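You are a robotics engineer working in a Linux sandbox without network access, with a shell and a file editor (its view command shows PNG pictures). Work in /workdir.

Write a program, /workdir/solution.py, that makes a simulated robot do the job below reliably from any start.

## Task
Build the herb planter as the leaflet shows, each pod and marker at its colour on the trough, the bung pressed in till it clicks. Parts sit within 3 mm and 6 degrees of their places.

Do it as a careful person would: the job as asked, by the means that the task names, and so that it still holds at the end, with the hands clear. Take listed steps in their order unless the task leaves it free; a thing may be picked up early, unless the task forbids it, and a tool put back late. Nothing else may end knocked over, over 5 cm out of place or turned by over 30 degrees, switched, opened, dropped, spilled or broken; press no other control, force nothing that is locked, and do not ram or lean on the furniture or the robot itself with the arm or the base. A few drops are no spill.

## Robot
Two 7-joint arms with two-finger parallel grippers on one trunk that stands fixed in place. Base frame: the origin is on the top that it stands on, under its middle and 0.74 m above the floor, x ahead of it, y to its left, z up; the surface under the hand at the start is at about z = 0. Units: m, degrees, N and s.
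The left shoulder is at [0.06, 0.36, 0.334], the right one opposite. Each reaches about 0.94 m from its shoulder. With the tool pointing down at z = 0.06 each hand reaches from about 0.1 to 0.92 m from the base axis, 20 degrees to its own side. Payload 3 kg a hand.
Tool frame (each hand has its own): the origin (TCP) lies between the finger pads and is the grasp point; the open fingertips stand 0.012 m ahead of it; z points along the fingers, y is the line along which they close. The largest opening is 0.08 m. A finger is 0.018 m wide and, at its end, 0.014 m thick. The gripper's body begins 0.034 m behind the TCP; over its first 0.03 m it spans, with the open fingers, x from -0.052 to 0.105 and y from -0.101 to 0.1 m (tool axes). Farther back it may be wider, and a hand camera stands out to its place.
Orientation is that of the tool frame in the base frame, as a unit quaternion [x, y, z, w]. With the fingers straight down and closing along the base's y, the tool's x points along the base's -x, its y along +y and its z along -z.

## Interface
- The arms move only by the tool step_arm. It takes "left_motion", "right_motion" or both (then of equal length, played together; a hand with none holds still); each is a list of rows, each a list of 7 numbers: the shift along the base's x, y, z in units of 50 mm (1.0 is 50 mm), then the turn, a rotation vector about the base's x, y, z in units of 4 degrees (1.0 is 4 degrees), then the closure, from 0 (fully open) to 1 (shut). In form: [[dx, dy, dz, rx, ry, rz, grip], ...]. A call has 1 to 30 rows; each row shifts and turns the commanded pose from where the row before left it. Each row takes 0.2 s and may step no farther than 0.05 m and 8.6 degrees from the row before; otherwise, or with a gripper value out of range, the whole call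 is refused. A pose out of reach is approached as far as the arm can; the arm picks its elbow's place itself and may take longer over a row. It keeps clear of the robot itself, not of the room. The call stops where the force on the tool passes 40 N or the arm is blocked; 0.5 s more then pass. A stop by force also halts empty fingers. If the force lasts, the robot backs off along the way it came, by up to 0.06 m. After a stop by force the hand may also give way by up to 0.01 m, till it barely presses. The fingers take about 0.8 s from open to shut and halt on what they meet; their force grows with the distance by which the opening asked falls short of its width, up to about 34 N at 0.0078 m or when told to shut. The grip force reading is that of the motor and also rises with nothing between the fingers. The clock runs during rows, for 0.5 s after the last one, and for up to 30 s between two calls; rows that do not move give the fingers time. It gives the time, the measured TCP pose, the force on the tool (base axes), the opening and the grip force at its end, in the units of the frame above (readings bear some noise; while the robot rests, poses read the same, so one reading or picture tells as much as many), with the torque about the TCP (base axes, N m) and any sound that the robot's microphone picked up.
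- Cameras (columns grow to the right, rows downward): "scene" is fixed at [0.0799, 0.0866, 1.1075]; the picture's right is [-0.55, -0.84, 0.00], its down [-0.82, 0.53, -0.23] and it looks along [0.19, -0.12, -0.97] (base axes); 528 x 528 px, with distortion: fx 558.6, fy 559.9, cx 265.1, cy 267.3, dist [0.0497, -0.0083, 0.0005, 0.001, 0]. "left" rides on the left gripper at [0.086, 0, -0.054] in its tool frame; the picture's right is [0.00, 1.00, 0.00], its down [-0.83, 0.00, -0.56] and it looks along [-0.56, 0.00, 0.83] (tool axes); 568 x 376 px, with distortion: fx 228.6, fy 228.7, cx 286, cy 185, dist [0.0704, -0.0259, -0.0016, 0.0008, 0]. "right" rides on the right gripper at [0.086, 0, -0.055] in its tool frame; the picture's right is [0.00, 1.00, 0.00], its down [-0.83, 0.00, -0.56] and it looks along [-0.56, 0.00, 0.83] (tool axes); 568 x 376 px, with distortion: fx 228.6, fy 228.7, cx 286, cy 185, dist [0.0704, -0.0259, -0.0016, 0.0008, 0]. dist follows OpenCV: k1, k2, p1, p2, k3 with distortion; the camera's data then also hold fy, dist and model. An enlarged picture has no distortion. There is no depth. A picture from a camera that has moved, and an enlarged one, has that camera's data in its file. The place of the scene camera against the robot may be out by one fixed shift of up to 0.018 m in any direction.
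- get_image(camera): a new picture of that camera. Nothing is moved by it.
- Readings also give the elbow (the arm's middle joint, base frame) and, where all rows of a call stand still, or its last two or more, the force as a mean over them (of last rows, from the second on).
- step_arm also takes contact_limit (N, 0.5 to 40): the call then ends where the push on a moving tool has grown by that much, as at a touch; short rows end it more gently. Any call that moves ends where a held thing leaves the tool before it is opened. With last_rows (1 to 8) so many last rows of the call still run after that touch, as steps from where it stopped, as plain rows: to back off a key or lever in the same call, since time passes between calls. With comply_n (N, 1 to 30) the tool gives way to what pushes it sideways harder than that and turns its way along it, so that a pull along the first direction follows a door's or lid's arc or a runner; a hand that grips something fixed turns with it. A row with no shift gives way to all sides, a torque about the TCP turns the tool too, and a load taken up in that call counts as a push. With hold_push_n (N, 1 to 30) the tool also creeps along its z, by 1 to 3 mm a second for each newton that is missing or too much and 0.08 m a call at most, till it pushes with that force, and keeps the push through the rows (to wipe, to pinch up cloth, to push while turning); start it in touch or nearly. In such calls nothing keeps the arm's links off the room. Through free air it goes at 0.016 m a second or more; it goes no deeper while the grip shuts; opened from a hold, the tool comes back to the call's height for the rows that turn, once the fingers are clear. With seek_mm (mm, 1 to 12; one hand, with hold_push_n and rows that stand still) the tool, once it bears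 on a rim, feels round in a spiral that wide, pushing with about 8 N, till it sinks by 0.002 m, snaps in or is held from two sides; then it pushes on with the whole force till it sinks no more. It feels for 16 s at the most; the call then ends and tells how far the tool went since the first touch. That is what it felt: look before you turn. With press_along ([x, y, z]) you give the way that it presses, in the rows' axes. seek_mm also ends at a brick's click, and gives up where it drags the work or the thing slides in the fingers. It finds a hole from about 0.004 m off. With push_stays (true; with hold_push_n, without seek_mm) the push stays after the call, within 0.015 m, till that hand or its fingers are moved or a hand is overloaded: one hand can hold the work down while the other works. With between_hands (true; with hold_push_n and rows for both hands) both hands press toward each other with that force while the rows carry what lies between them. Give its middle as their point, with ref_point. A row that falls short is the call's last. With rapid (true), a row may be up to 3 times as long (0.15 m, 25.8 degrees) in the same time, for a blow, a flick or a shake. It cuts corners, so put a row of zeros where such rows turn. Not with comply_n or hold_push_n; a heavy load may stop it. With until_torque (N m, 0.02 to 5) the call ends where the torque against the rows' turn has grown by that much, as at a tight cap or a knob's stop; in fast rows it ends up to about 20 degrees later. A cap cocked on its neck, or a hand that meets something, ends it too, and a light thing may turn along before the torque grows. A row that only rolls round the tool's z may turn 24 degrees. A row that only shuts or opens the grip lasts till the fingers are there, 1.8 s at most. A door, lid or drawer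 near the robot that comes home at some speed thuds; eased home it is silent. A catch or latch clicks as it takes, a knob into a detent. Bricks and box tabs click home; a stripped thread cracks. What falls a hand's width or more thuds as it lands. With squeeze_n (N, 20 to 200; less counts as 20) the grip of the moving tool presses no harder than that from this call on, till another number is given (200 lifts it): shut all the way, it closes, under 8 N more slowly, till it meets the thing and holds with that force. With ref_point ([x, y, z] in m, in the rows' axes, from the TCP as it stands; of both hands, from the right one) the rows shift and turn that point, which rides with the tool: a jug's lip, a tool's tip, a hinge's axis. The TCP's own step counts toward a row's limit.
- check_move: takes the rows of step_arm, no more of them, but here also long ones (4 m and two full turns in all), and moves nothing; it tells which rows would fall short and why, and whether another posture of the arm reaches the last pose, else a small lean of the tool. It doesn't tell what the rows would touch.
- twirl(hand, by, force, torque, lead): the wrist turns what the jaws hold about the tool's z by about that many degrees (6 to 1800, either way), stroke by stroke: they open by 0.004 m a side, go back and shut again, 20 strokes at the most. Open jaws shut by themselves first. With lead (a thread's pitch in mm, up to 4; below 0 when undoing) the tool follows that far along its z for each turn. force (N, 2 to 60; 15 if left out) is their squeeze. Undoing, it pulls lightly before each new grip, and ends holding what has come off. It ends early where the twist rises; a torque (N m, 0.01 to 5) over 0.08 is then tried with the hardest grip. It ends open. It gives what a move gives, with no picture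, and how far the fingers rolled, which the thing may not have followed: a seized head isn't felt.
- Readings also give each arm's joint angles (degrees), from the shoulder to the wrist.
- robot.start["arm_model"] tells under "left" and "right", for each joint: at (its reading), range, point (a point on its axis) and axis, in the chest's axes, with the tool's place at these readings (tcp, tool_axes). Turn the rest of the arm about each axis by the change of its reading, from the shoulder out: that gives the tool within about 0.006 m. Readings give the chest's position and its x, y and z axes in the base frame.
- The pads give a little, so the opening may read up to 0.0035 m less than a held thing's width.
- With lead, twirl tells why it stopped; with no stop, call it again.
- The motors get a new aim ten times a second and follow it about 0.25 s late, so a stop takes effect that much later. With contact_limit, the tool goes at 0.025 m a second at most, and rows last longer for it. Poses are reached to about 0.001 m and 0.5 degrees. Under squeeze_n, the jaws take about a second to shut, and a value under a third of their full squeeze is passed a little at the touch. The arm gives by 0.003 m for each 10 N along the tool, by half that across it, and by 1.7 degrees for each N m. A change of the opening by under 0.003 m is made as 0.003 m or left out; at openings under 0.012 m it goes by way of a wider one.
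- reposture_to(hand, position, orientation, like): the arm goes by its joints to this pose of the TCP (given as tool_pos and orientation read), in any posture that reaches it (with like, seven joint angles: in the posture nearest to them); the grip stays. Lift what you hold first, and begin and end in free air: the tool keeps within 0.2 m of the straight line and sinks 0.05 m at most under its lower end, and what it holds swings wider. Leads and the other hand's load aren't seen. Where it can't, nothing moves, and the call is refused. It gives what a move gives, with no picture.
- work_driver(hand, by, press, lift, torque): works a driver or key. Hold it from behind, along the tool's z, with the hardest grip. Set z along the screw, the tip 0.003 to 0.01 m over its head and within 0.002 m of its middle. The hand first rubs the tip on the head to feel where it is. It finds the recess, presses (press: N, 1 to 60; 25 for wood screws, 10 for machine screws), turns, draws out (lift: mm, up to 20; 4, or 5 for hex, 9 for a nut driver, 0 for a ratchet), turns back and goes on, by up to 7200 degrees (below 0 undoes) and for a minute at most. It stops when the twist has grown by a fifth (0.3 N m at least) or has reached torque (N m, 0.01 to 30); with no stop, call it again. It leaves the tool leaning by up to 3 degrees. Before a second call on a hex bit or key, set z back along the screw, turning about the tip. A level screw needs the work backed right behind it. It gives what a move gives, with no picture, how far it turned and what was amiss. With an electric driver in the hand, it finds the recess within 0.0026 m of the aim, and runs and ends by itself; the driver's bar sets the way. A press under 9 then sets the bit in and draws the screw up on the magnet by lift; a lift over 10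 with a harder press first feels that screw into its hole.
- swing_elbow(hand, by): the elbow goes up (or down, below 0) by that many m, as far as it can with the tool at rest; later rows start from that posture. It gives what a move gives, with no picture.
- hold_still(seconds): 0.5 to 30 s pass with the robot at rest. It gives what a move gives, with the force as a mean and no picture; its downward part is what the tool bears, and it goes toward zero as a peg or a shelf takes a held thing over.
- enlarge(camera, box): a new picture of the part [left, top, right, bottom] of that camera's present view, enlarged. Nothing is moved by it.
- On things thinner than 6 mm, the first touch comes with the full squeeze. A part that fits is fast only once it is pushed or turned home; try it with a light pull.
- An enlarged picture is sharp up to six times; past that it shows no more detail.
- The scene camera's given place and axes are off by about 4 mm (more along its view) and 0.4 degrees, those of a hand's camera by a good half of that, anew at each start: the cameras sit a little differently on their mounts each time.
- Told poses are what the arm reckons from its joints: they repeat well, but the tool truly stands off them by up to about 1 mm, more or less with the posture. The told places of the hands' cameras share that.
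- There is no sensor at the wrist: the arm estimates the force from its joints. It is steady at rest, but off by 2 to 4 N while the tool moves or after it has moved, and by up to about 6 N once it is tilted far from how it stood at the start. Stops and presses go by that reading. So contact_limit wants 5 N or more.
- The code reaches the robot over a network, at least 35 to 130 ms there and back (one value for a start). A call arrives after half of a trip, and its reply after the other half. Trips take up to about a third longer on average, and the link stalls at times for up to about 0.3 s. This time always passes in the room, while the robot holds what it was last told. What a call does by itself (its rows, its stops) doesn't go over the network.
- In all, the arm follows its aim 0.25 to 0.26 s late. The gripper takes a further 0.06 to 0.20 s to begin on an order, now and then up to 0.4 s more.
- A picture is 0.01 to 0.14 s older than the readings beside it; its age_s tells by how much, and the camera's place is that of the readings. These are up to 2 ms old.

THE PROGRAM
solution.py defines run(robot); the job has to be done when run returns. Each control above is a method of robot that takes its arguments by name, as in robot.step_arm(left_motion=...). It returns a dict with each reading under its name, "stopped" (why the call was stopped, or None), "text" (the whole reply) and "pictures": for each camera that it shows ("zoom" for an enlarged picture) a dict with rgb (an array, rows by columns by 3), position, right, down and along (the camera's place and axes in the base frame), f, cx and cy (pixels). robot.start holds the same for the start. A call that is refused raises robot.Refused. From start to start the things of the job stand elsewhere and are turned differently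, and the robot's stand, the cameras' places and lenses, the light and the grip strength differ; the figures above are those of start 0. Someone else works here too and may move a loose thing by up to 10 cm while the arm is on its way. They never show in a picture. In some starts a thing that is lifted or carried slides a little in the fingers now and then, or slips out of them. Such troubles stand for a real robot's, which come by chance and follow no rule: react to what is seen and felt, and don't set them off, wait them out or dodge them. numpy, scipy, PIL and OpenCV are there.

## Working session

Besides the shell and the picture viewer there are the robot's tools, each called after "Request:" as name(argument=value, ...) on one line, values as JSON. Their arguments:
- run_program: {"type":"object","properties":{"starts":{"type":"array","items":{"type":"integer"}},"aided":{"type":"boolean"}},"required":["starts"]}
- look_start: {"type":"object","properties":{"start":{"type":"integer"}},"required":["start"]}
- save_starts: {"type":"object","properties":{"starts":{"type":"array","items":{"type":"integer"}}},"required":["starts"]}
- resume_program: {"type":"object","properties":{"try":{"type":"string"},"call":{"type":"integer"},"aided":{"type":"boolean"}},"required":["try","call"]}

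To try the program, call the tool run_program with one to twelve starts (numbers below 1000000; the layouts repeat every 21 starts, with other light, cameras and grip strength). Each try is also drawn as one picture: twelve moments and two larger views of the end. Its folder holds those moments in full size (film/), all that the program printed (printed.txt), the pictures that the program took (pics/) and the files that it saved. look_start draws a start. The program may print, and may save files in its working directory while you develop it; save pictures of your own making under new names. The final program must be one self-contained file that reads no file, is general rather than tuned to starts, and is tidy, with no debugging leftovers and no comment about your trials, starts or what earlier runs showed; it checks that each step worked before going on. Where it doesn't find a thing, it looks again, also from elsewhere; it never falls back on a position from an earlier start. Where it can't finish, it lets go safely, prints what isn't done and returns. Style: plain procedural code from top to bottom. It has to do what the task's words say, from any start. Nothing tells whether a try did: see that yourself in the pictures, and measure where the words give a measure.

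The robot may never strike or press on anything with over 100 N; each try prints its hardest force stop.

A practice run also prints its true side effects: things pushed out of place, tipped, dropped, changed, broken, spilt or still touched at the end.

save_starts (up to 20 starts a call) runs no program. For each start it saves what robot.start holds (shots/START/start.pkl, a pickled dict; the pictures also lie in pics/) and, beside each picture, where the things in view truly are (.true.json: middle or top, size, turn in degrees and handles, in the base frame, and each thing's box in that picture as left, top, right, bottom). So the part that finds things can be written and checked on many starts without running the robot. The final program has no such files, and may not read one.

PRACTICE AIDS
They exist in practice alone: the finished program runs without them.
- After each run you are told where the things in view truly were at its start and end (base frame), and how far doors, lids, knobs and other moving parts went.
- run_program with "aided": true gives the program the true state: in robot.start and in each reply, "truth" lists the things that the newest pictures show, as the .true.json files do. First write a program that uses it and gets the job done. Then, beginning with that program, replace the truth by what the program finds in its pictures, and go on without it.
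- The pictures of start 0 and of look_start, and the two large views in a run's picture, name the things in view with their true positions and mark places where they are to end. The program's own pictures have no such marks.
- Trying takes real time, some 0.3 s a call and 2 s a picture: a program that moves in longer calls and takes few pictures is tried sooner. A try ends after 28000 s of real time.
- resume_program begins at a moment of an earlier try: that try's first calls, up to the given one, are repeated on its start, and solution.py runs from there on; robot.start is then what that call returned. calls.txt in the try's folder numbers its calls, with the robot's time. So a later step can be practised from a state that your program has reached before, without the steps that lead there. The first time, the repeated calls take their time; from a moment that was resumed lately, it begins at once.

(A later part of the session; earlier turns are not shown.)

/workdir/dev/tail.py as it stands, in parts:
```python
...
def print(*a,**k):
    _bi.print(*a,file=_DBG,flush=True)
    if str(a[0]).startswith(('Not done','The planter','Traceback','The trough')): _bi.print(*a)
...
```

```bash
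cd /workdir; head -c 9000 runs/036_start110/calls.txt
```

```text
1 3.2 s reposture_to
2 5.8 s reposture_to
3 7.3 s step_arm
4 7.5 s enlarge
5 7.6 s enlarge
6 18.0 s reposture_to
7 18.9 s step_arm
8 19.0 s enlarge
9 19.1 s enlarge
10 22.6 s reposture_to
11 23.5 s step_arm
12 23.6 s enlarge
13 23.7 s enlarge
14 26.9 s reposture_to
15 27.7 s step_arm
16 27.8 s enlarge
17 27.9 s enlarge
18 32.0 s reposture_to
19 35.0 s reposture_to
20 35.8 s step_arm
21 35.9 s enlarge
22 36.0 s enlarge
23 38.4 s reposture_to
24 39.2 s step_arm
25 39.4 s enlarge
26 39.5 s enlarge
27 40.9 s reposture_to
28 41.8 s step_arm
29 41.9 s enlarge
30 42.0 s enlarge
31 44.9 s reposture_to
32 45.8 s step_arm
33 45.9 s enlarge
34 46.0 s enlarge
35 78.8 s step_arm
36 83.1 s reposture_to
37 85.1 s reposture_to
38 87.1 s reposture_to
39 87.9 s step_arm
40 88.0 s enlarge
41 93.0 s step_arm
42 93.1 s enlarge
43 96.2 s step_arm
44 98.8 s step_arm
45 101.3 s step_arm
46 102.6 s reposture_to
47 103.4 s step_arm
48 103.5 s enlarge
49 103.7 s enlarge
50 107.3 s step_arm
51 107.4 s enlarge
52 107.5 s enlarge
53 110.0 s step_arm
54 110.1 s enlarge
55 110.2 s enlarge
56 114.7 s step_arm
57 116.5 s step_arm
58 118.1 s step_arm
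59 120.3 s step_arm
60 122.6 s step_arm
61 124.2 s step_arm
62 125.1 s reposture_to
63 126.0 s step_arm
64 126.1 s enlarge
65 126.2 s enlarge
66 129.9 s step_arm
67 130.0 s enlarge
68 130.1 s enlarge
69 132.5 s step_arm
70 132.6 s enlarge
71 132.8 s enlarge
72 135.3 s step_arm
73 135.4 s enlarge
74 135.6 s enlarge
75 138.1 s step_arm
76 140.9 s step_arm
77 142.7 s step_arm
78 144.6 s step_arm
79 151.3 s step_arm
80 152.9 s step_arm
81 154.8 s step_arm
82 156.6 s step_arm
83 156.7 s enlarge
84 158.9 s reposture_to
85 159.7 s step_arm
86 159.8 s enlarge
87 164.0 s reposture_to
88 164.8 s step_arm
89 164.9 s enlarge
90 168.1 s step_arm
91 170.2 s reposture_to
92 172.9 s reposture_to
93 175.8 s reposture_to
94 176.7 s step_arm
95 176.8 s enlarge
96 181.6 s step_arm
97 181.7 s enlarge
98 184.8 s step_arm
99 187.8 s step_arm
100 190.2 s step_arm
101 192.4 s reposture_to
102 193.2 s step_arm
103 193.3 s enlarge
104 193.5 s enlarge
105 196.6 s step_arm
106 196.7 s enlarge
107 196.8 s enlarge
108 203.9 s step_arm
109 205.7 s step_arm
110 207.3 s step_arm
111 207.4 s enlarge
112 212.4 s step_arm
113 215.3 s reposture_to
114 217.6 s reposture_to
115 219.6 s reposture_to
116 222.4 s reposture_to
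117 223.9 s step_arm
118 224.1 s enlarge
119 230.5 s step_arm
120 230.6 s enlarge
121 233.7 s step_arm
122 236.5 s step_arm
123 238.9 s step_arm
124 241.3 s reposture_to
125 242.1 s step_arm
126 242.2 s enlarge
127 242.3 s enlarge
128 245.5 s step_arm
129 245.7 s enlarge
130 245.8 s enlarge
131 253.0 s step_arm
132 254.8 s step_arm
133 256.4 s step_arm
134 256.6 s enlarge
135 260.5 s step_arm
136 262.5 s reposture_to
137 263.9 s reposture_to
138 265.1 s reposture_to
139 267.7 s step_arm
140 268.5 s step_arm
141 268.6 s enlarge
142 273.5 s step_arm
143 273.6 s enlarge
144 276.7 s step_arm
145 279.5 s step_arm
146 281.9 s step_arm
147 285.0 s reposture_to
148 288.4 s reposture_to
149 289.2 s step_arm
150 289.3 s enlarge
151 289.4 s enlarge
152 292.6 s step_arm
153 292.7 s enlarge
154 292.8 s enlarge
155 300.2 s step_arm
156 302.0 s step_arm
157 303.6 s step_arm
158 303.7 s enlarge
159 307.3 s step_arm
160 309.5 s reposture_to
161 311.6 s reposture_to
162 314.4 s reposture_to
163 316.9 s reposture_to
164 317.8 s step_arm
165 317.9 s enlarge
166 322.1 s step_arm
167 322.2 s enlarge
168 325.3 s step_arm
169 327.9 s step_arm
170 330.3 s step_arm
171 333.0 s reposture_to
172 333.8 s step_arm
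173 334.0 s enlarge
174 334.1 s enlarge
175 337.6 s step_arm
176 337.7 s enlarge
177 337.9 s enlarge
178 345.2 s step_arm
179 347.0 s step_arm
180 348.7 s step_arm
181 348.8 s enlarge
182 352.3 s step_arm
183 354.5 s reposture_to
184 356.7 s reposture_to
185 360.1 s reposture_to
186 362.1 s reposture_to
187 363.0 s step_arm
188 363.1 s enlarge
189 367.3 s step_arm
190 367.4 s enlarge
191 370.6 s step_arm
192 373.2 s step_arm
193 375.7 s step_arm
194 377.8 s reposture_to
195 378.8 s step_arm
196 378.9 s enlarge
197 379.0 s enlarge
198 382.4 s step_arm
199 382.6 s enlarge
200 382.7 s enlarge
201 390.2 s step_arm
202 392.1 s step_arm
203 393.7 s step_arm
204 393.8 s enlarge
205 398.1 s step_arm
206 400.1 s reposture_to
207 402.9 s reposture_to
208 405.5 s reposture_to
209 407.8 s reposture_to
210 408.7 s step_arm
211 408.8 s enlarge
212 413.1 s step_arm
213 413.2 s enlarge
214 416.3 s step_arm
215 418.9 s step_arm
216 421.4 s step_arm
217 422.6 s reposture_to
218 424.8 s reposture_to
219 426.4 s step_arm
220 426.5 s enlarge
221 426.6 s enlarge
222 430.0 s step_arm
223 430.1 s enlarge
224 430.3 s enlarge
225 437.8 s step_arm
226 439.6 s step_arm
227 441.2 s step_arm
228 441.3 s enlarge
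229 444.4 s step_arm
230 446.5 s reposture_to
231 447.3 s step_arm
232 447.5 s enlarge
233 452.3 s step_arm
234 452.4 s enlarge
235 455.5 s step_arm
236 458.2 s step_arm
237 460.6 s step_arm
238 463.2 s reposture_to
239 464.8 s step_arm
240 464.9 s enlarge
241 465.0 s enlarge
242 468.5 s step_arm
243 468.6 s enlarge
244 468.7 s enlarge
245 474.6 s step_arm
246 476.4 s step_arm
247 478.1 s step_arm
248 478.2 s enlarge
249 480.5 s step_arm
250 482.7 s reposture_to
251 483.5 s step_arm
252 483.6 s enlarge
253 488.5 s step_arm
254 488.6 s enlarge
255 491.7 s step_arm
256 494.5 s step_arm
257 497.0 s step_arm
258 498.9 s reposture_to
259 499.7 s step_arm
260 499.9 s enlarge
261 500.0 s enlarge
262 503.4 s step_arm
263 503.5 s enlarge
264 503.6 s enlarge
265 509.4 s step_arm
266 511.2 s step_arm
267 512.8 s step_arm
268 513.0 s enlarge
269 519.6 s step_arm
270 523.8 s reposture_to
271 524.6 s step_arm
272 524.7 s enlarge
273 529.5 s step_arm
274 529.6 s enlarge
275 535.5 s step_arm
276 538.7 s reposture_to
277 539.5 s step_arm
278 539.6 s enlarge
279 539.8 s enlarge
280 542.8 s reposture_to
281 543.6 s step_arm
282 543.8 s enlarge
283 543.9 s enlarge
284 548.1 s reposture_to
285 550.5 s reposture_to
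286 551.3 s step_arm
287 551.4 s enlarge
288 553.8 s reposture_to
289 554.7 s step_arm
290 554.8 s enlarge
291 563.8 s step_arm
292 568.6 s reposture_to
293 569.5 s step_arm
294 569.6 s enlarge
295 574.4 s step_arm
296 574.5 s enlarge
297 577.6 s step_arm
298 580.2 s step_arm
299 582.8 s step_arm
300 586.1 s reposture_to
301 586.9 s step_arm
302 587.0 s enlarge
303 587.2 s enlarge
304 590.6 s step_arm
305 590.7 s enlarge
306 590.9 s enlarge
307 596.7 s step_arm
308 598.5 s step_arm
309 600.9 s step_arm
310 601.0 s enlarge
311 604.1 s step_arm
312 606.4 s reposture_to
313 607.2 s step_arm
314 607.3 s enlarge
315 611.4 s step_arm
316 611.6 s enlarge
317 614.5 s step_arm
318 617.1 s step_arm
319 619.6 s step_arm
320 621.7 s reposture_to
321 622.5 s step_arm
322 622.7 s enlarge
323 622.8 s enlarge
324 626.9 s step_arm
325 627.0 s enlarge
326 627.1 s enlarge
327 632.5 s step_arm
328 634.8 s step_arm
329 636.8 s step_arm
330 636.9 s enlarge
331 639.6 s step_arm
332 641.8 s reposture_to
333 642.6 s step_arm
334 642.8 s enlarge
335 647.7 s step_arm
336 647.8 s enlarge
337 650.8 s step_arm
338 653.4 s step_arm
339 656.2 s step_arm
340 657.3 s reposture_to
341 659.5 s reposture_to
342 660.3 s step_arm
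343 660.5 s enlarge
344 660.6 s enlarge
345 664.6 s step_arm
346 664.8 s enlarge
347 664.9 s enlarge
348 670.1 s step_arm
349 671.9 s step_arm
350 673.7 s step_arm
351 673.8 s enlarge
352 676.5 s step_arm
353 677.6 s reposture_to
354 680.7 s reposture_to
355 681.6 s step_arm
356 681.7 s enlarge
357 685.9 s step_arm
358 686.0 s enlarge
359 689.0 s step_arm
360 691.6 s step_arm
361 694.0 s step_arm
362 696.3 s reposture_to
363 697.7 s reposture_to
364 699.2 s reposture_to
365 700.1 s step_arm
366 700.2 s enlarge
367 700.3 s enlarge
368 704.5 s step_arm
369 704.6 s enlarge
370 704.7 s enlarge
371 708.0 s step_arm
372 709.8 s step_arm
373 713.8 s step_arm
374 715.6 s step_arm
375 717.7 s step_arm
376 717.8 s enlarge
377 722.4 s step_arm
378 724.4 s reposture_to
379 726.2 s reposture_to
380 729.2 s reposture_to
381 732.0 s reposture_to
382 734.8 s reposture_to
383 736.4 s step_arm
384 736.5 s enlarge
385 741.1 s step_arm
386 741.2 s enlarge
387 744.5 s step_arm
388 747.1 s step_arm
389 749.1 s step_arm
390 751.6 s step_arm
391 752.7 s reposture_to
392 754.9 s reposture_to
393 755.8 s reposture_to
394 756.6 s step_arm
395 756.8 s enlarge
396 756.9 s enlarge
397 760.3 s step_arm
398 760.4 s enlarge
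399 760.6 s enlarge
400 764.3 s step_arm
401 766.2 s step_arm
402 767.7 s step_arm
403 776.9 s step_arm
404 778.4 s step_arm
405 780.2 s step_arm
406 782.2 s step_arm
407 786.0 s step_arm
408 788.1 s reposture_to
409 788.9 s step_arm
410 792.1 s step_arm
411 795.4 s step_arm
412 799.1 s step_arm
413 800.8 s step_arm
414 805.9 s step_arm
415 807.7 s reposture_to
416 809.6 s reposture_to
417 812.4 s reposture_to
418 814.5 s reposture_to
419 816.0 s step_arm
420 816.1 s enlarge
421 820.4 s step_arm
422 820.5 s enlarge
423 823.5 s step_arm
424 826.1 s step_arm
425 828.5 s step_arm
426 831.8 s reposture_to
427 832.9 s re
```

View /workdir/runs/036_start110/film.png

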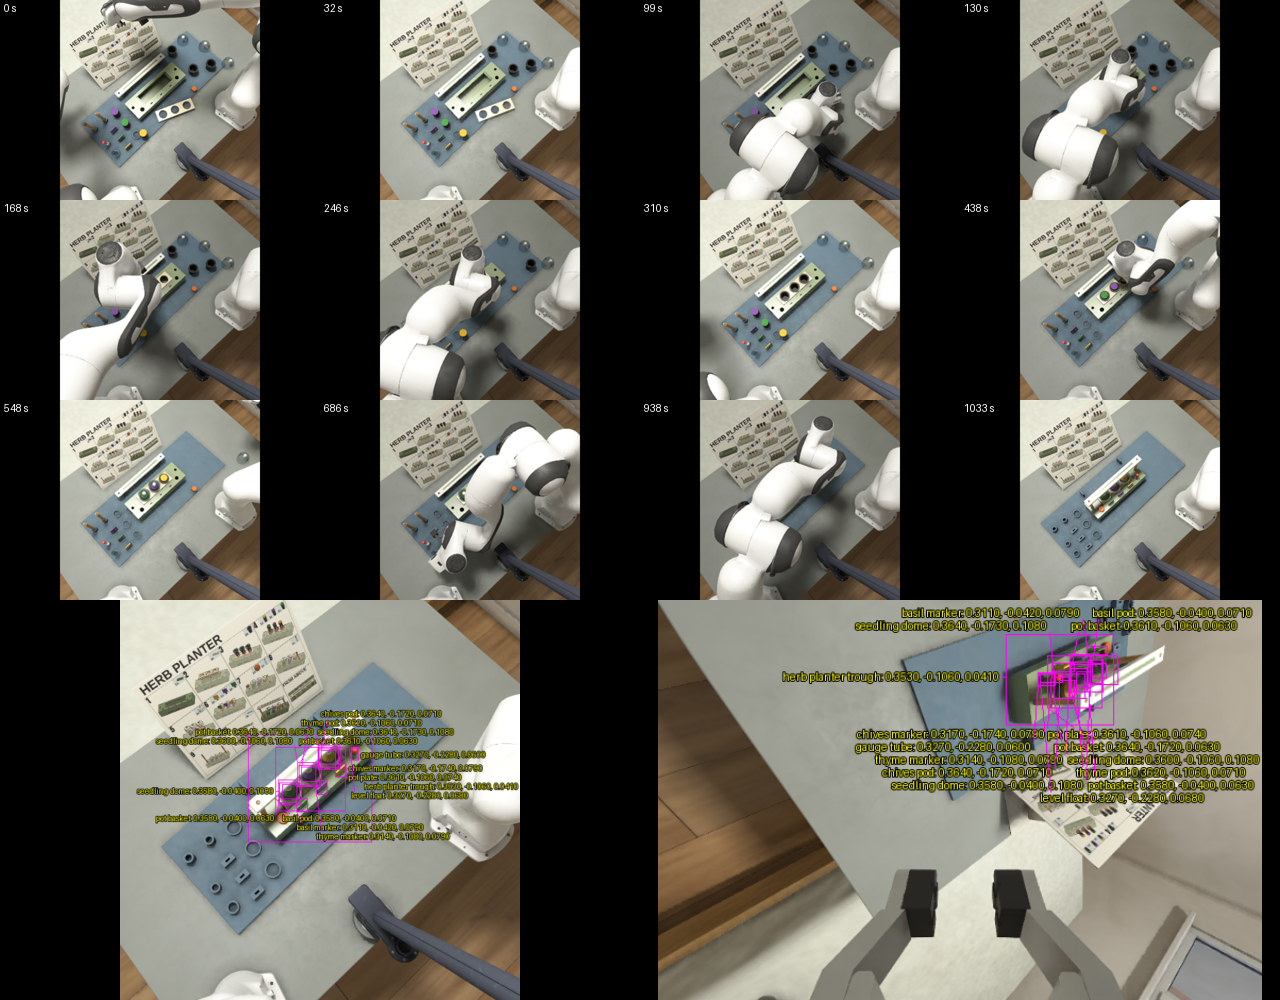

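```bash
cd /workdir; cp solution.py dev/final_v7.py; md5sum solution.py; cat > solution.py <<'E'
def run(robot):
    print(robot.start['text'][:1500])
E
cat src/40_move.py src/90_run.py
```

```text
e6f53eb07356a59ee199c09e6db3e891  solution.py
# ---------------------------------------------------------------- moving

def note(reply):
    if 'left_tool_pos' in reply:
        now['readings'] = reply
        now['seen tool'] = {}
        now['heard'] += str(reply.get('heard', ''))
    return reply


def reading(hand, name):
    return np.array(now['readings'][hand + '_' + name], float)


def joints_of(hand):
    return reading(hand, 'joint angles')


def opening_of(hand):
    return 1000 * float(reading(hand, 'opening'))


def tool_of(hand):
    """The tool's pose; a picture taken since the last move tells it more finely than the readings."""
    if hand in now['seen tool']:
        return now['seen tool'][hand]
    return frame(1000 * reading(hand, 'tool_pos') + now['tool offset'][hand],
                 Rotation.from_quat(reading(hand, 'orientation')).as_matrix())


def aim_of(hand):
    """The commanded pose, round which the tool scatters by some tenths of a mm and up to half a degree."""
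    return shifted(now['aim'][hand], now['tool offset'][hand])


def check_held(hand, stopped):
    """Makes sure by the opening that a hand still has its part, if any. What has fallen near the trough may have
    knocked the parts that stand out of it, so these have to be checked again."""
    part = now['held'][hand]
    if part is None:
        return
    if 'left the tool' in (stopped or ''):
        note(now['robot'].hold_still(seconds=1.5))
    part['pose'] = tool_of(hand) @ part['in hand']
    if opening_of(hand) < part['width'] - (2 if part['width'] < 16 else part['width'] / 2):
        now['held'][hand] = None
        if distance(placed(now['trough'], TROUGH_WALLS), box_of(part) * [1, 1, 0]).min() < 40:
            for other in now['parts']:
                other['checked'] &= family(other['kind']) not in ('dome', 'marker', 'float', 'post')
        lose(part, 'has slipped out of the fingers')


def play(hand, rows, **options):
    """Runs rows of shifts and turns and keeps track of the commanded pose; gives the reason for a stop."""
    rows = np.array(rows, float)
    rows[:, :3] = np.diff(rows[:, :3].cumsum(0).round(1), axis=0, prepend=0)
    for batch in np.split(rows, range(30, len(rows), 30)):
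        motion = [[*(row[:3] / 50).tolist(), *(row[3:] / 4).tolist(), now['closure'][hand]] for row in batch]
        stopped = note(now['robot'].step_arm(**{hand + '_motion': motion}, **options))['stopped']
        path = [now['aim'][hand]]
        for step in np.repeat(batch / 8, 8, axis=0):
            path.append(frame(path[-1][:3, 3] + step[:3], turn(step[3:]) @ path[-1][:3, :3]))
        reached = shifted(tool_of(hand), -now['tool offset'][hand])
        nearest = min(path, key=lambda pose: np.linalg.norm((pose - reached)[:3, 3]))
        gave_way = 'measured' in (stopped or '') or 'hold_push_n' in options
        astray = gave_way or np.linalg.norm((nearest - reached)[:3, 3]) > 2
        now['aim'][hand] = reached if astray else nearest if stopped else path[-1]
        check_held(hand, stopped)
        if stopped:
            return stopped
    return None


def rows_to(start, end, stride):
    step = np.concatenate([end[:3, 3] - start[:3, 3], turn_between(start, end)])
    count = int(np.ceil(max(1, np.linalg.norm(step[:3]) / stride, np.linalg.norm(step[3:]) / 5)))
    return [step / count] * count


def set_jaws(hand, opening, **options):
    now['closure'][hand] = float(np.clip(1 - opening / 80, 0, 1))
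    return play(hand, [np.zeros(6)] * (5 if opening else 7), **options)


def scene_for(hand, other=None):
    """What a moving arm has to reckon with."""
    part = now['held'][hand]
    load = None if part is None else load_balls(part['kind'], part['in hand'])
    balls = [PALM_BALLS, finger_balls(opening_of(hand))]
    return {'solids': solids_around(part) + FENCE + haunts(), 'load': load,
            'other': joints_of(OTHER[hand]) if other is None else other,
            'balls': np.vstack(balls + ([] if load is None else [load]))}


def glide(hand, tools):
    """Takes the tool through some poses by rows."""
    stops = [now['aim'][hand], *tools]
    play(hand, [row for start, end in zip(stops, stops[1:]) for row in rows_to(start, end, 30)] + [np.zeros(6)] * 2)


def reposture(hand, joints):
    """Asks the robot to go to a posture by its joints; tells whether it agreed to."""
    pose = tool_at(hand, joints)
    try:
        reply = note(now['robot'].reposture_to(hand=hand, position=(pose[:3, 3] / 1000).tolist(), like=joints.tolist(),
                                               orientation=Rotation.from_matrix(pose[:3, :3]).as_quat().tolist()))
    except now['robot'].Refused:
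        return False
    now['aim'][hand] = shifted(tool_of(hand), -now['tool offset'][hand]) if reply['stopped'] else pose
    check_held(hand, reply['stopped'])
    return True


def swing(hand, joints, splits=5):
    """Goes to a posture in legs short enough for the tool to stay near a straight line and for the robot to agree;
    the shortest go by rows. Tells whether the arm got there."""
    start = joints_of(hand)
    tools = tool_at(hand, joint_line(start, joints))
    places = tools[:, :3, 3]
    chord = places[0] + np.linspace(0, 1, len(places))[:, None] * (places[-1] - places[0])
    straight = np.linalg.norm(places - chord, axis=1).max() < 150 and places[:, 2].min() > places[[0, -1], 2].min() - 30
    if not (straight and reposture(hand, joints)):
        if splits and np.abs(joints - start).max() > 12:
            return swing(hand, (start + joints) / 2, splits - 1) and swing(hand, joints, splits - 1)
        glide(hand, tools[::-3][::-1])
    elbows = link_frames(hand, [joints, joints_of(hand)])[2][:, :3, 3]
    return np.linalg.norm(tool_of(hand)[:3, 3] - places[-1]) < 6 and np.linalg.norm(elbows[0] - elbows[1]) < 90


def miss_cost(hand, tools):
    """High for tool poses near those at which a hand has failed before."""
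    marks = np.array([(0, 0, -150), (60, 0, 0)])
    aparts = [np.linalg.norm(carry(tools, marks) - carry(tool, marks), axis=-1).max(-1) for tool in now['missed'][hand]]
    return sum(30 * np.maximum(0, 1 - apart / 50) for apart in aparts)


def travel(hand, joints):
    """Goes to a posture through free air; the other arm makes way where it has to."""
    if np.abs(joints - joints_of(hand)).max() < 1:
        return True
    scene = scene_for(hand)
    in_the_way = self_gap(hand, joint_line(joints_of(hand), joints)[::2], scene['other'], scene['load']).min() < 90
    if in_the_way and joints is not REST and np.abs(scene['other'] - REST).max() > 10:
        travel(OTHER[hand], REST)
        scene = scene_for(hand)
    route = joint_route(hand, joints_of(hand), joints, scene)
    if route is not None and all(swing(hand, stop) for stop in route):
        return True
    now['missed'][hand].append(tool_at(hand, joints))
    return False


def best_posture(hand, poses, costs=None):
    """The handiest free posture that gives one of these tool poses, or None."""
    scene = scene_for(hand, other=REST)
    poses = np.array(poses)
    costs = np.zeros(len(poses)) if costs is None else np.array(costs, float)
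    costs = costs + miss_cost(hand, poses)
    free = ball_gap(scene['solids'], poses, scene['balls']) > 17
    options = [(postures(hand, pose, np.arange(-197.0, 108, 8)), cost) for pose, cost in zip(poses[free], costs[free])]
    if not options:
        return None
    joints = np.concatenate([found for found, _ in options])
    costs = np.concatenate([np.full(len(found), cost) for found, cost in options])
    costs = costs + posture_cost(hand, joints) + np.abs(joints - joints_of(hand)).max(-1) / 60
    joints = joints[np.argsort(costs)][:400]
    joints = joints[joint_room(joints) > 4]
    if not len(joints):
        return None
    joints = joints[arm_gap(hand, joints, scene['solids'], REST, scene['load']) > 17]
    return joints[0] if len(joints) else None
# ---------------------------------------------------------------- the job

MOST_GOES = 16


def steps_for(herbs):
    """The leaflet's steps in their order: the kind of part and its place on the trough."""
    pots = [(k * PITCH, 8) for k in (-1, 0, 1)]
    steps = [('plate', (0, 8)),
             *[('basket', pot) for pot in pots],
             *[(herb + ' pod', pot) for herb, pot in zip(herbs, pots)],
             *[('dome', pot) for pot in pots],
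             *[(herb + ' marker', (pot[0], -39)) for herb, pot in zip(herbs, pots)],
             ('bung', (-121, -30)), ('tube', (121, -30)), ('float', (121, -30)),
             *[('post', place) for place in POST_PLACES],
             ('bar', (0, 8))]
    return [{'kind': kind, 'place': place, 'spare': False, 'goes': 0} for kind, place in steps]


def parts_for(step):
    """The loose parts that could serve a step, after a search for any that have gone missing."""
    for part in lost_parts():
        if part['pose'] is None and not part['searches']:
            search(part)
    parts = [part for part in now['parts'] if part['kind'] == step['kind'] and part['seat'] is None]
    if all(part['pose'] is None for part in parts) and parts[0]['searches'] < 3:
        search(parts[0])
    if all(part['pose'] is None for part in parts):
        raise Setback('the %s is nowhere to be seen' % step['kind'])
    return [part for part in parts if part['pose'] is not None]


def move_part(plan):
    """Takes a part and puts it at its goal; if that fails three times, it is set down."""
    part, hand, step = plan['part'], plan['hand'], plan['goal']['step']
    take(plan)
    for _ in range(3):
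        if now['held'][hand]:
            attempt(put, hand, seat_goal(part, step) if step else plan['goal'])
    if now['held'][hand]:
        set_down(hand)


def bring_part(step):
    """Makes one move toward having a part at a step's seat, unless one has already fallen into place."""
    parts = parts_for(step)
    for part in parts:
        if sits_at(step, part['pose']):
            part.update(seat=step, checked=False)
            return
    plan = plan_step(step, parts)
    if plan is None:
        lose(parts[0], 'cannot be taken as it seems to lie')
    move_part(plan)


def parts_at(step):
    return [part for part in now['parts'] if part['seat'] is step]


def try_step(step):
    """One go at a step: brings a part if its seat is empty, and checks the one that is there."""
    if not parts_at(step):
        bring_part(step)
    for part in parts_at(step):
        if part['kind'] != 'bung':
            confirm(part)
        elif not any(attempt(press_home, part, push) or has_clicked() for push in BUNG_PUSHES):
            lose(part, 'does not go home')
        part['checked'] = True


def build(steps):
    """Works on the first step that is not done, until none is left or one has had too many goes; gives those left."""
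    while True:
        left = [step for step in steps if not any(part['checked'] for part in parts_at(step))]
        if not left or left[0]['goes'] == MOST_GOES:
            return left
        left[0]['goes'] += 1
        attempt(try_step, left[0])


def finish(left):
    """Frees and parks the hands, and tells what is left to do."""
    for hand in HANDS:
        if now['held'][hand]:
            attempt(set_down, hand)
        rise(hand)
        travel(hand, REST)
    print('Not done: %s.' % ', '.join(step['kind'] for step in left) if left else 'The planter is built.')


def begin(robot):
    now.clear()
    now.update({'robot': robot, 'trough': None, 'fixtures': UNSEEN, 'lens': robot.start['pictures'], 'heard': '',
                'missed': {hand: [] for hand in HANDS}, 'closure': dict.fromkeys(HANDS, 0),
                'held': dict.fromkeys(HANDS), 'tool offset': dict.fromkeys(HANDS, np.zeros(3))})
    now['parts'] = [{'kind': step['kind'], 'pose': None, 'last pose': None, 'seat': None, 'checked': False,
                     'bound for': None, 'has stuck': False, 'searches': 1, 'shifts': 0} for step in steps_for(HERBS)]
    note(robot.start)
    now['aim'] = {hand: tool_of(hand) for hand in HANDS}


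def run(robot):
    begin(robot)
    travel('right', REST)
    herbs = survey() or survey()
    if herbs is None:
        print('The trough or its labels could not be made out.')
    finish(build(steps_for(herbs)) if herbs else steps_for(HERBS))
```

Request:
resume_program(try="036_start110", call=82)

```text
start 110: the program ran to its end; ended at 157 s after 0 calls; force stops 1, the hardest at 220 N; side effects: none; picture: runs/037_start110/film.png
truly, at the start (base frame, m): herb planter trough middle [0.353, -0.109, 0.041], turned -87.0 degrees; pot plate middle [0.216, -0.12, 0.018], turned -110.0 degrees; pot basket middle [0.313, -0.334, 0.038], turned -165.0 degrees; seedling dome middle [0.219, -0.514, 0.032], turned -12.0 degrees; basil pod middle [0.323, 0.115, 0.042], turned -87.0 degrees; basil marker middle [0.285, 0.178, 0.034], turned -87.0 degrees; pot basket middle [0.272, -0.423, 0.038], turned -75.0 degrees; seedling dome middle [0.377, -0.486, 0.037], turned 52.0 degrees; thyme pod middle [0.398, 0.119, 0.042], turned -87.0 degrees; thyme marker middle [0.34, 0.181, 0.034], turned -87.0 degrees; pot basket middle [0.468, -0.322, 0.038], turned 89.0 degrees; seedling dome middle [0.486, -0.422, 0.037], turned 34.0 degrees; chives pod middle [0.226, 0.081, 0.042], turned -70.0 degrees; chives marker middle [0.23, 0.176, 0.034], turned -87.0 degrees; gauge tube middle [0.242, 0.241, 0.052], turned -87.0 degrees; level float middle [0.307, 0.245, 0.06], turned -87.0 degrees
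truly, at the end (base frame, m): herb planter trough middle [0.352, -0.107, 0.041], turned -88.0 degrees; pot plate middle [0.36, -0.107, 0.074], turned -88.0 degrees; pot basket middle [0.313, -0.334, 0.038], turned -165.0 degrees; seedling dome middle [0.219, -0.514, 0.032], turned -12.0 degrees; basil pod middle [0.323, 0.115, 0.042], turned -87.0 degrees; pot basket middle [0.272, -0.423, 0.038], turned -75.0 degrees; seedling dome middle [0.377, -0.486, 0.037], turned 52.0 degrees; pot basket middle [0.468, -0.322, 0.038], turned 89.0 degrees; seedling dome middle [0.486, -0.422, 0.037], turned 34.0 degrees; chives pod middle [0.226, 0.081, 0.042], turned -70.0 degrees; chives marker middle [0.23, 0.176, 0.034], turned -87.0 degrees; gauge tube middle [0.242, 0.241, 0.052], turned -87.0 degrees; level float middle [0.307, 0.245, 0.06], turned -87.0 degrees; lamp post middle [0.41, 0.185, 0.095], turned -87.0 degrees; grow light bar middle [0.47, -0.103, 0.057], turned -87.0 degrees; filler bung middle [0.234, -0.272, 0.021], turned -10.0 degrees
t: 156.6
left_tool_pos: [0.3616, -0.1395, 0.1169]
left_orientation: [-0.02, 1.0, -0.008, 0.006]
left_contact_force: [0.4, -0.1, -0.6]
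left_moment: [0.0, -0.02, 0.02]
left_opening: 0.0332
left_gripper_force: 0.0
left_joint angles: [59.1, 23.9, -0.2, 121.1, -0.1, 33.9, 61.3]
left_elbow: [0.165, 0.1849, 0.589]
right_tool_pos: [0.3116, -0.6975, 0.4035]
right_orientation: [0.102, 0.94, 0.32, -0.066]
right_contact_force: [-2.5, -0.3, 1.1]
right_moment: [0.09, -0.03, -0.17]
right_opening: 0.08
right_gripper_force: 0.1
right_joint angles: [29.0, -24.0, -79.5, 110.2, 0.6, 104.8, -30.8]
right_elbow: [-0.001, -0.4859, 0.6291]
left joints allow a turn about the tool's z of: [310.0, -90.0]
chest position: [0.0001, -0.0001, 0.3342]
chest axes: [[1.0, 0.0, 0.0], [0.0, 1.0, 0.0], [0.0, 0.0, 1.0]]
stops so far: 1, the hardest at 220 N
```

```bash
cd /workdir; cat > solution.py <<'E'
def run(robot):
    print('\n'.join(l for l in robot.start['text'].splitlines() if not l.startswith(('right', 'chest', 'left_joint', 'left_elbow', 'left joints'))))
E
```

```text
(no output)
```

Request:
resume_program(try="036_start110", call=61)

```text
start 110: the program ran to its end; ended at 124 s after 0 calls; force stops 1, the hardest at 220 N; side effects: hp plate is still touched; picture: runs/038_start110/film.png
truly, at the start (base frame, m): herb planter trough middle [0.353, -0.109, 0.041], turned -87.0 degrees; pot plate middle [0.216, -0.12, 0.018], turned -110.0 degrees; pot basket middle [0.313, -0.334, 0.038], turned -165.0 degrees; seedling dome middle [0.219, -0.514, 0.032], turned -12.0 degrees; basil pod middle [0.323, 0.115, 0.042], turned -87.0 degrees; basil marker middle [0.285, 0.178, 0.034], turned -87.0 degrees; pot basket middle [0.272, -0.423, 0.038], turned -75.0 degrees; seedling dome middle [0.377, -0.486, 0.037], turned 52.0 degrees; thyme pod middle [0.398, 0.119, 0.042], turned -87.0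 degrees; thyme marker middle [0.34, 0.181, 0.034], turned -87.0 degrees; pot basket middle [0.468, -0.322, 0.038], turned 89.0 degrees; seedling dome middle [0.486, -0.422, 0.037], turned 34.0 degrees; chives pod middle [0.226, 0.081, 0.042], turned -70.0 degrees; chives marker middle [0.23, 0.176, 0.034], turned -87.0 degrees; gauge tube middle [0.242, 0.241, 0.052], turned -87.0 degrees; level float middle [0.307, 0.245, 0.06], turned -87.0 degrees
truly, at the end (base frame, m): herb planter trough middle [0.354, -0.108, 0.041], turned -87.0 degrees; pot plate middle [0.361, -0.108, 0.106], turned -87.0 degrees; pot basket middle [0.313, -0.334, 0.038], turned -165.0 degrees; seedling dome middle [0.219, -0.514, 0.032], turned -12.0 degrees; basil pod middle [0.323, 0.115, 0.042], turned -87.0 degrees; pot basket middle [0.272, -0.423, 0.038], turned -75.0 degrees; seedling dome middle [0.377, -0.486, 0.037], turned 52.0 degrees; pot basket middle [0.468, -0.322, 0.038], turned 89.0 degrees; seedling dome middle [0.486, -0.422, 0.037], turned 34.0 degrees; chives pod middle [0.226, 0.081, 0.042], turned -70.0 degrees; chives marker middle [0.23, 0.176, 0.034], turned -87.0 degrees; gauge tube middle [0.242, 0.241, 0.052], turned -87.0 degrees; level float middle [0.307, 0.245, 0.06], turned -87.0 degrees; lamp post middle [0.41, 0.185, 0.095], turned -87.0 degrees; grow light bar middle [0.47, -0.103, 0.057], turned -87.0 degrees; filler bung middle [0.234, -0.272, 0.021], turned -10.0 degrees
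t: 124.2
left_tool_pos: [0.3621, -0.1416, 0.1111]
left_orientation: [-0.024, 1.0, 0.0, 0.003]
left_contact_force: [0.1, 0.2, -1.1]
left_moment: [-0.05, -0.08, -0.09]
left_opening: 0.0233
left_gripper_force: 20.7
stops so far: 1, the hardest at 220 N
```

Request:
resume_program(try="036_start110", call=59)

```text
start 110: the program ran to its end; ended at 120 s after 0 calls; force stops 1, the hardest at 220 N; side effects: hp plate is still touched; picture: runs/039_start110/film.png
truly, at the start (base frame, m): herb planter trough middle [0.353, -0.109, 0.041], turned -87.0 degrees; pot plate middle [0.216, -0.12, 0.018], turned -110.0 degrees; pot basket middle [0.313, -0.334, 0.038], turned -165.0 degrees; seedling dome middle [0.219, -0.514, 0.032], turned -12.0 degrees; basil pod middle [0.323, 0.115, 0.042], turned -87.0 degrees; basil marker middle [0.285, 0.178, 0.034], turned -87.0 degrees; pot basket middle [0.272, -0.423, 0.038], turned -75.0 degrees; seedling dome middle [0.377, -0.486, 0.037], turned 52.0 degrees; thyme pod middle [0.398, 0.119, 0.042], turned -87.0 degrees; thyme marker middle [0.34, 0.181, 0.034], turned -87.0 degrees; pot basket middle [0.468, -0.322, 0.038], turned 89.0 degrees; seedling dome middle [0.486, -0.422, 0.037], turned 34.0 degrees; chives pod middle [0.226, 0.081, 0.042], turned -70.0 degrees; chives marker middle [0.23, 0.176, 0.034], turned -87.0 degrees; gauge tube middle [0.242, 0.241, 0.052], turned -87.0 degrees; level float middle [0.307, 0.245, 0.06], turned -87.0 degrees
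truly, at the end (base frame, m): herb planter trough middle [0.354, -0.108, 0.041], turned -87.0 degrees; pot plate middle [0.36, -0.108, 0.079], turned -87.0 degrees; pot basket middle [0.313, -0.334, 0.038], turned -165.0 degrees; seedling dome middle [0.219, -0.514, 0.032], turned -12.0 degrees; basil pod middle [0.323, 0.115, 0.042], turned -87.0 degrees; basil marker middle [0.285, 0.178, 0.034], turned -87.0 degrees; pot basket middle [0.272, -0.423, 0.038], turned -75.0 degrees; seedling dome middle [0.377, -0.486, 0.037], turned 52.0 degrees; pot basket middle [0.468, -0.322, 0.038], turned 89.0 degrees; seedling dome middle [0.486, -0.422, 0.037], turned 34.0 degrees; chives pod middle [0.226, 0.081, 0.042], turned -70.0 degrees; chives marker middle [0.23, 0.176, 0.034], turned -87.0 degrees; gauge tube middle [0.242, 0.241, 0.052], turned -87.0 degrees; level float middle [0.307, 0.245, 0.06], turned -87.0 degrees; grow light bar middle [0.47, -0.103, 0.057], turned -87.0 degrees; filler bung middle [0.234, -0.272, 0.021], turned -10.0 degrees
t: 120.3
left_tool_pos: [0.3612, -0.1411, 0.0837]
left_orientation: [-0.024, 1.0, 0.003, -0.001]
left_contact_force: [0.8, -0.9, 3.1]
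left_mean force: [0.78, 3.73, 14.12]
left_moment: [-0.13, 0.11, 0.26]
left_opening: 0.0233
left_gripper_force: 21.4
the left tool went since the first touch: [-0.0009, 0.0013, -0.0011]
stops so far: 1, the hardest at 220 N
stopped in row 3 (left hand): the force on the tool passed its limit at 220 N (the readings are from after the stop); the commanded pose is now the measured one
```

Request:
resume_program(try="036_start110", call=56)

```text
start 110: the program ran to its end; ended at 115 s after 0 calls; force stops 0; side effects: hp plate is still touched; picture: runs/040_start110/film.png
truly, at the start (base frame, m): herb planter trough middle [0.353, -0.109, 0.041], turned -87.0 degrees; pot plate middle [0.216, -0.12, 0.018], turned -110.0 degrees; pot basket middle [0.313, -0.334, 0.038], turned -165.0 degrees; seedling dome middle [0.219, -0.514, 0.032], turned -12.0 degrees; basil pod middle [0.323, 0.115, 0.042], turned -87.0 degrees; basil marker middle [0.285, 0.178, 0.034], turned -87.0 degrees; pot basket middle [0.272, -0.423, 0.038], turned -75.0 degrees; seedling dome middle [0.377, -0.486, 0.037], turned 52.0 degrees; thyme pod middle [0.398, 0.119, 0.042], turned -87.0 degrees; thyme marker middle [0.34, 0.181, 0.034], turned -87.0 degrees; pot basket middle [0.468, -0.322, 0.038], turned 89.0 degrees; seedling dome middle [0.486, -0.422, 0.037], turned 34.0 degrees; chives pod middle [0.226, 0.081, 0.042], turned -70.0 degrees; chives marker middle [0.23, 0.176, 0.034], turned -87.0 degrees; gauge tube middle [0.242, 0.241, 0.052], turned -87.0 degrees; level float middle [0.307, 0.245, 0.06], turned -87.0 degrees
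truly, at the end (base frame, m): herb planter trough middle [0.353, -0.109, 0.041], turned -87.0 degrees; pot plate middle [0.36, -0.109, 0.077], turned -87.0 degrees; pot basket middle [0.313, -0.334, 0.038], turned -165.0 degrees; seedling dome middle [0.219, -0.514, 0.032], turned -12.0 degrees; basil pod middle [0.323, 0.115, 0.042], turned -87.0 degrees; basil marker middle [0.285, 0.178, 0.034], turned -87.0 degrees; pot basket middle [0.272, -0.423, 0.038], turned -75.0 degrees; seedling dome middle [0.377, -0.486, 0.037], turned 52.0 degrees; pot basket middle [0.468, -0.322, 0.038], turned 89.0 degrees; seedling dome middle [0.486, -0.422, 0.037], turned 34.0 degrees; chives pod middle [0.226, 0.081, 0.042], turned -70.0 degrees; chives marker middle [0.23, 0.176, 0.034], turned -87.0 degrees; gauge tube middle [0.242, 0.241, 0.052], turned -87.0 degrees; level float middle [0.307, 0.245, 0.06], turned -87.0 degrees; grow light bar middle [0.47, -0.103, 0.057], turned -87.0 degrees; filler bung middle [0.234, -0.272, 0.021], turned -10.0 degrees
t: 114.7
left_tool_pos: [0.362, -0.142, 0.0854]
left_orientation: [-0.024, 1.0, -0.003, 0.001]
left_contact_force: [1.5, -0.6, 1.5]
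left_moment: [-0.27, 0.18, -0.02]
left_opening: 0.0231
left_gripper_force: 20.1
stopped in row 14 (left hand): the force on the tool changed by as much as was asked; the commanded pose now lies on the row's line, as far along as the tool got
```

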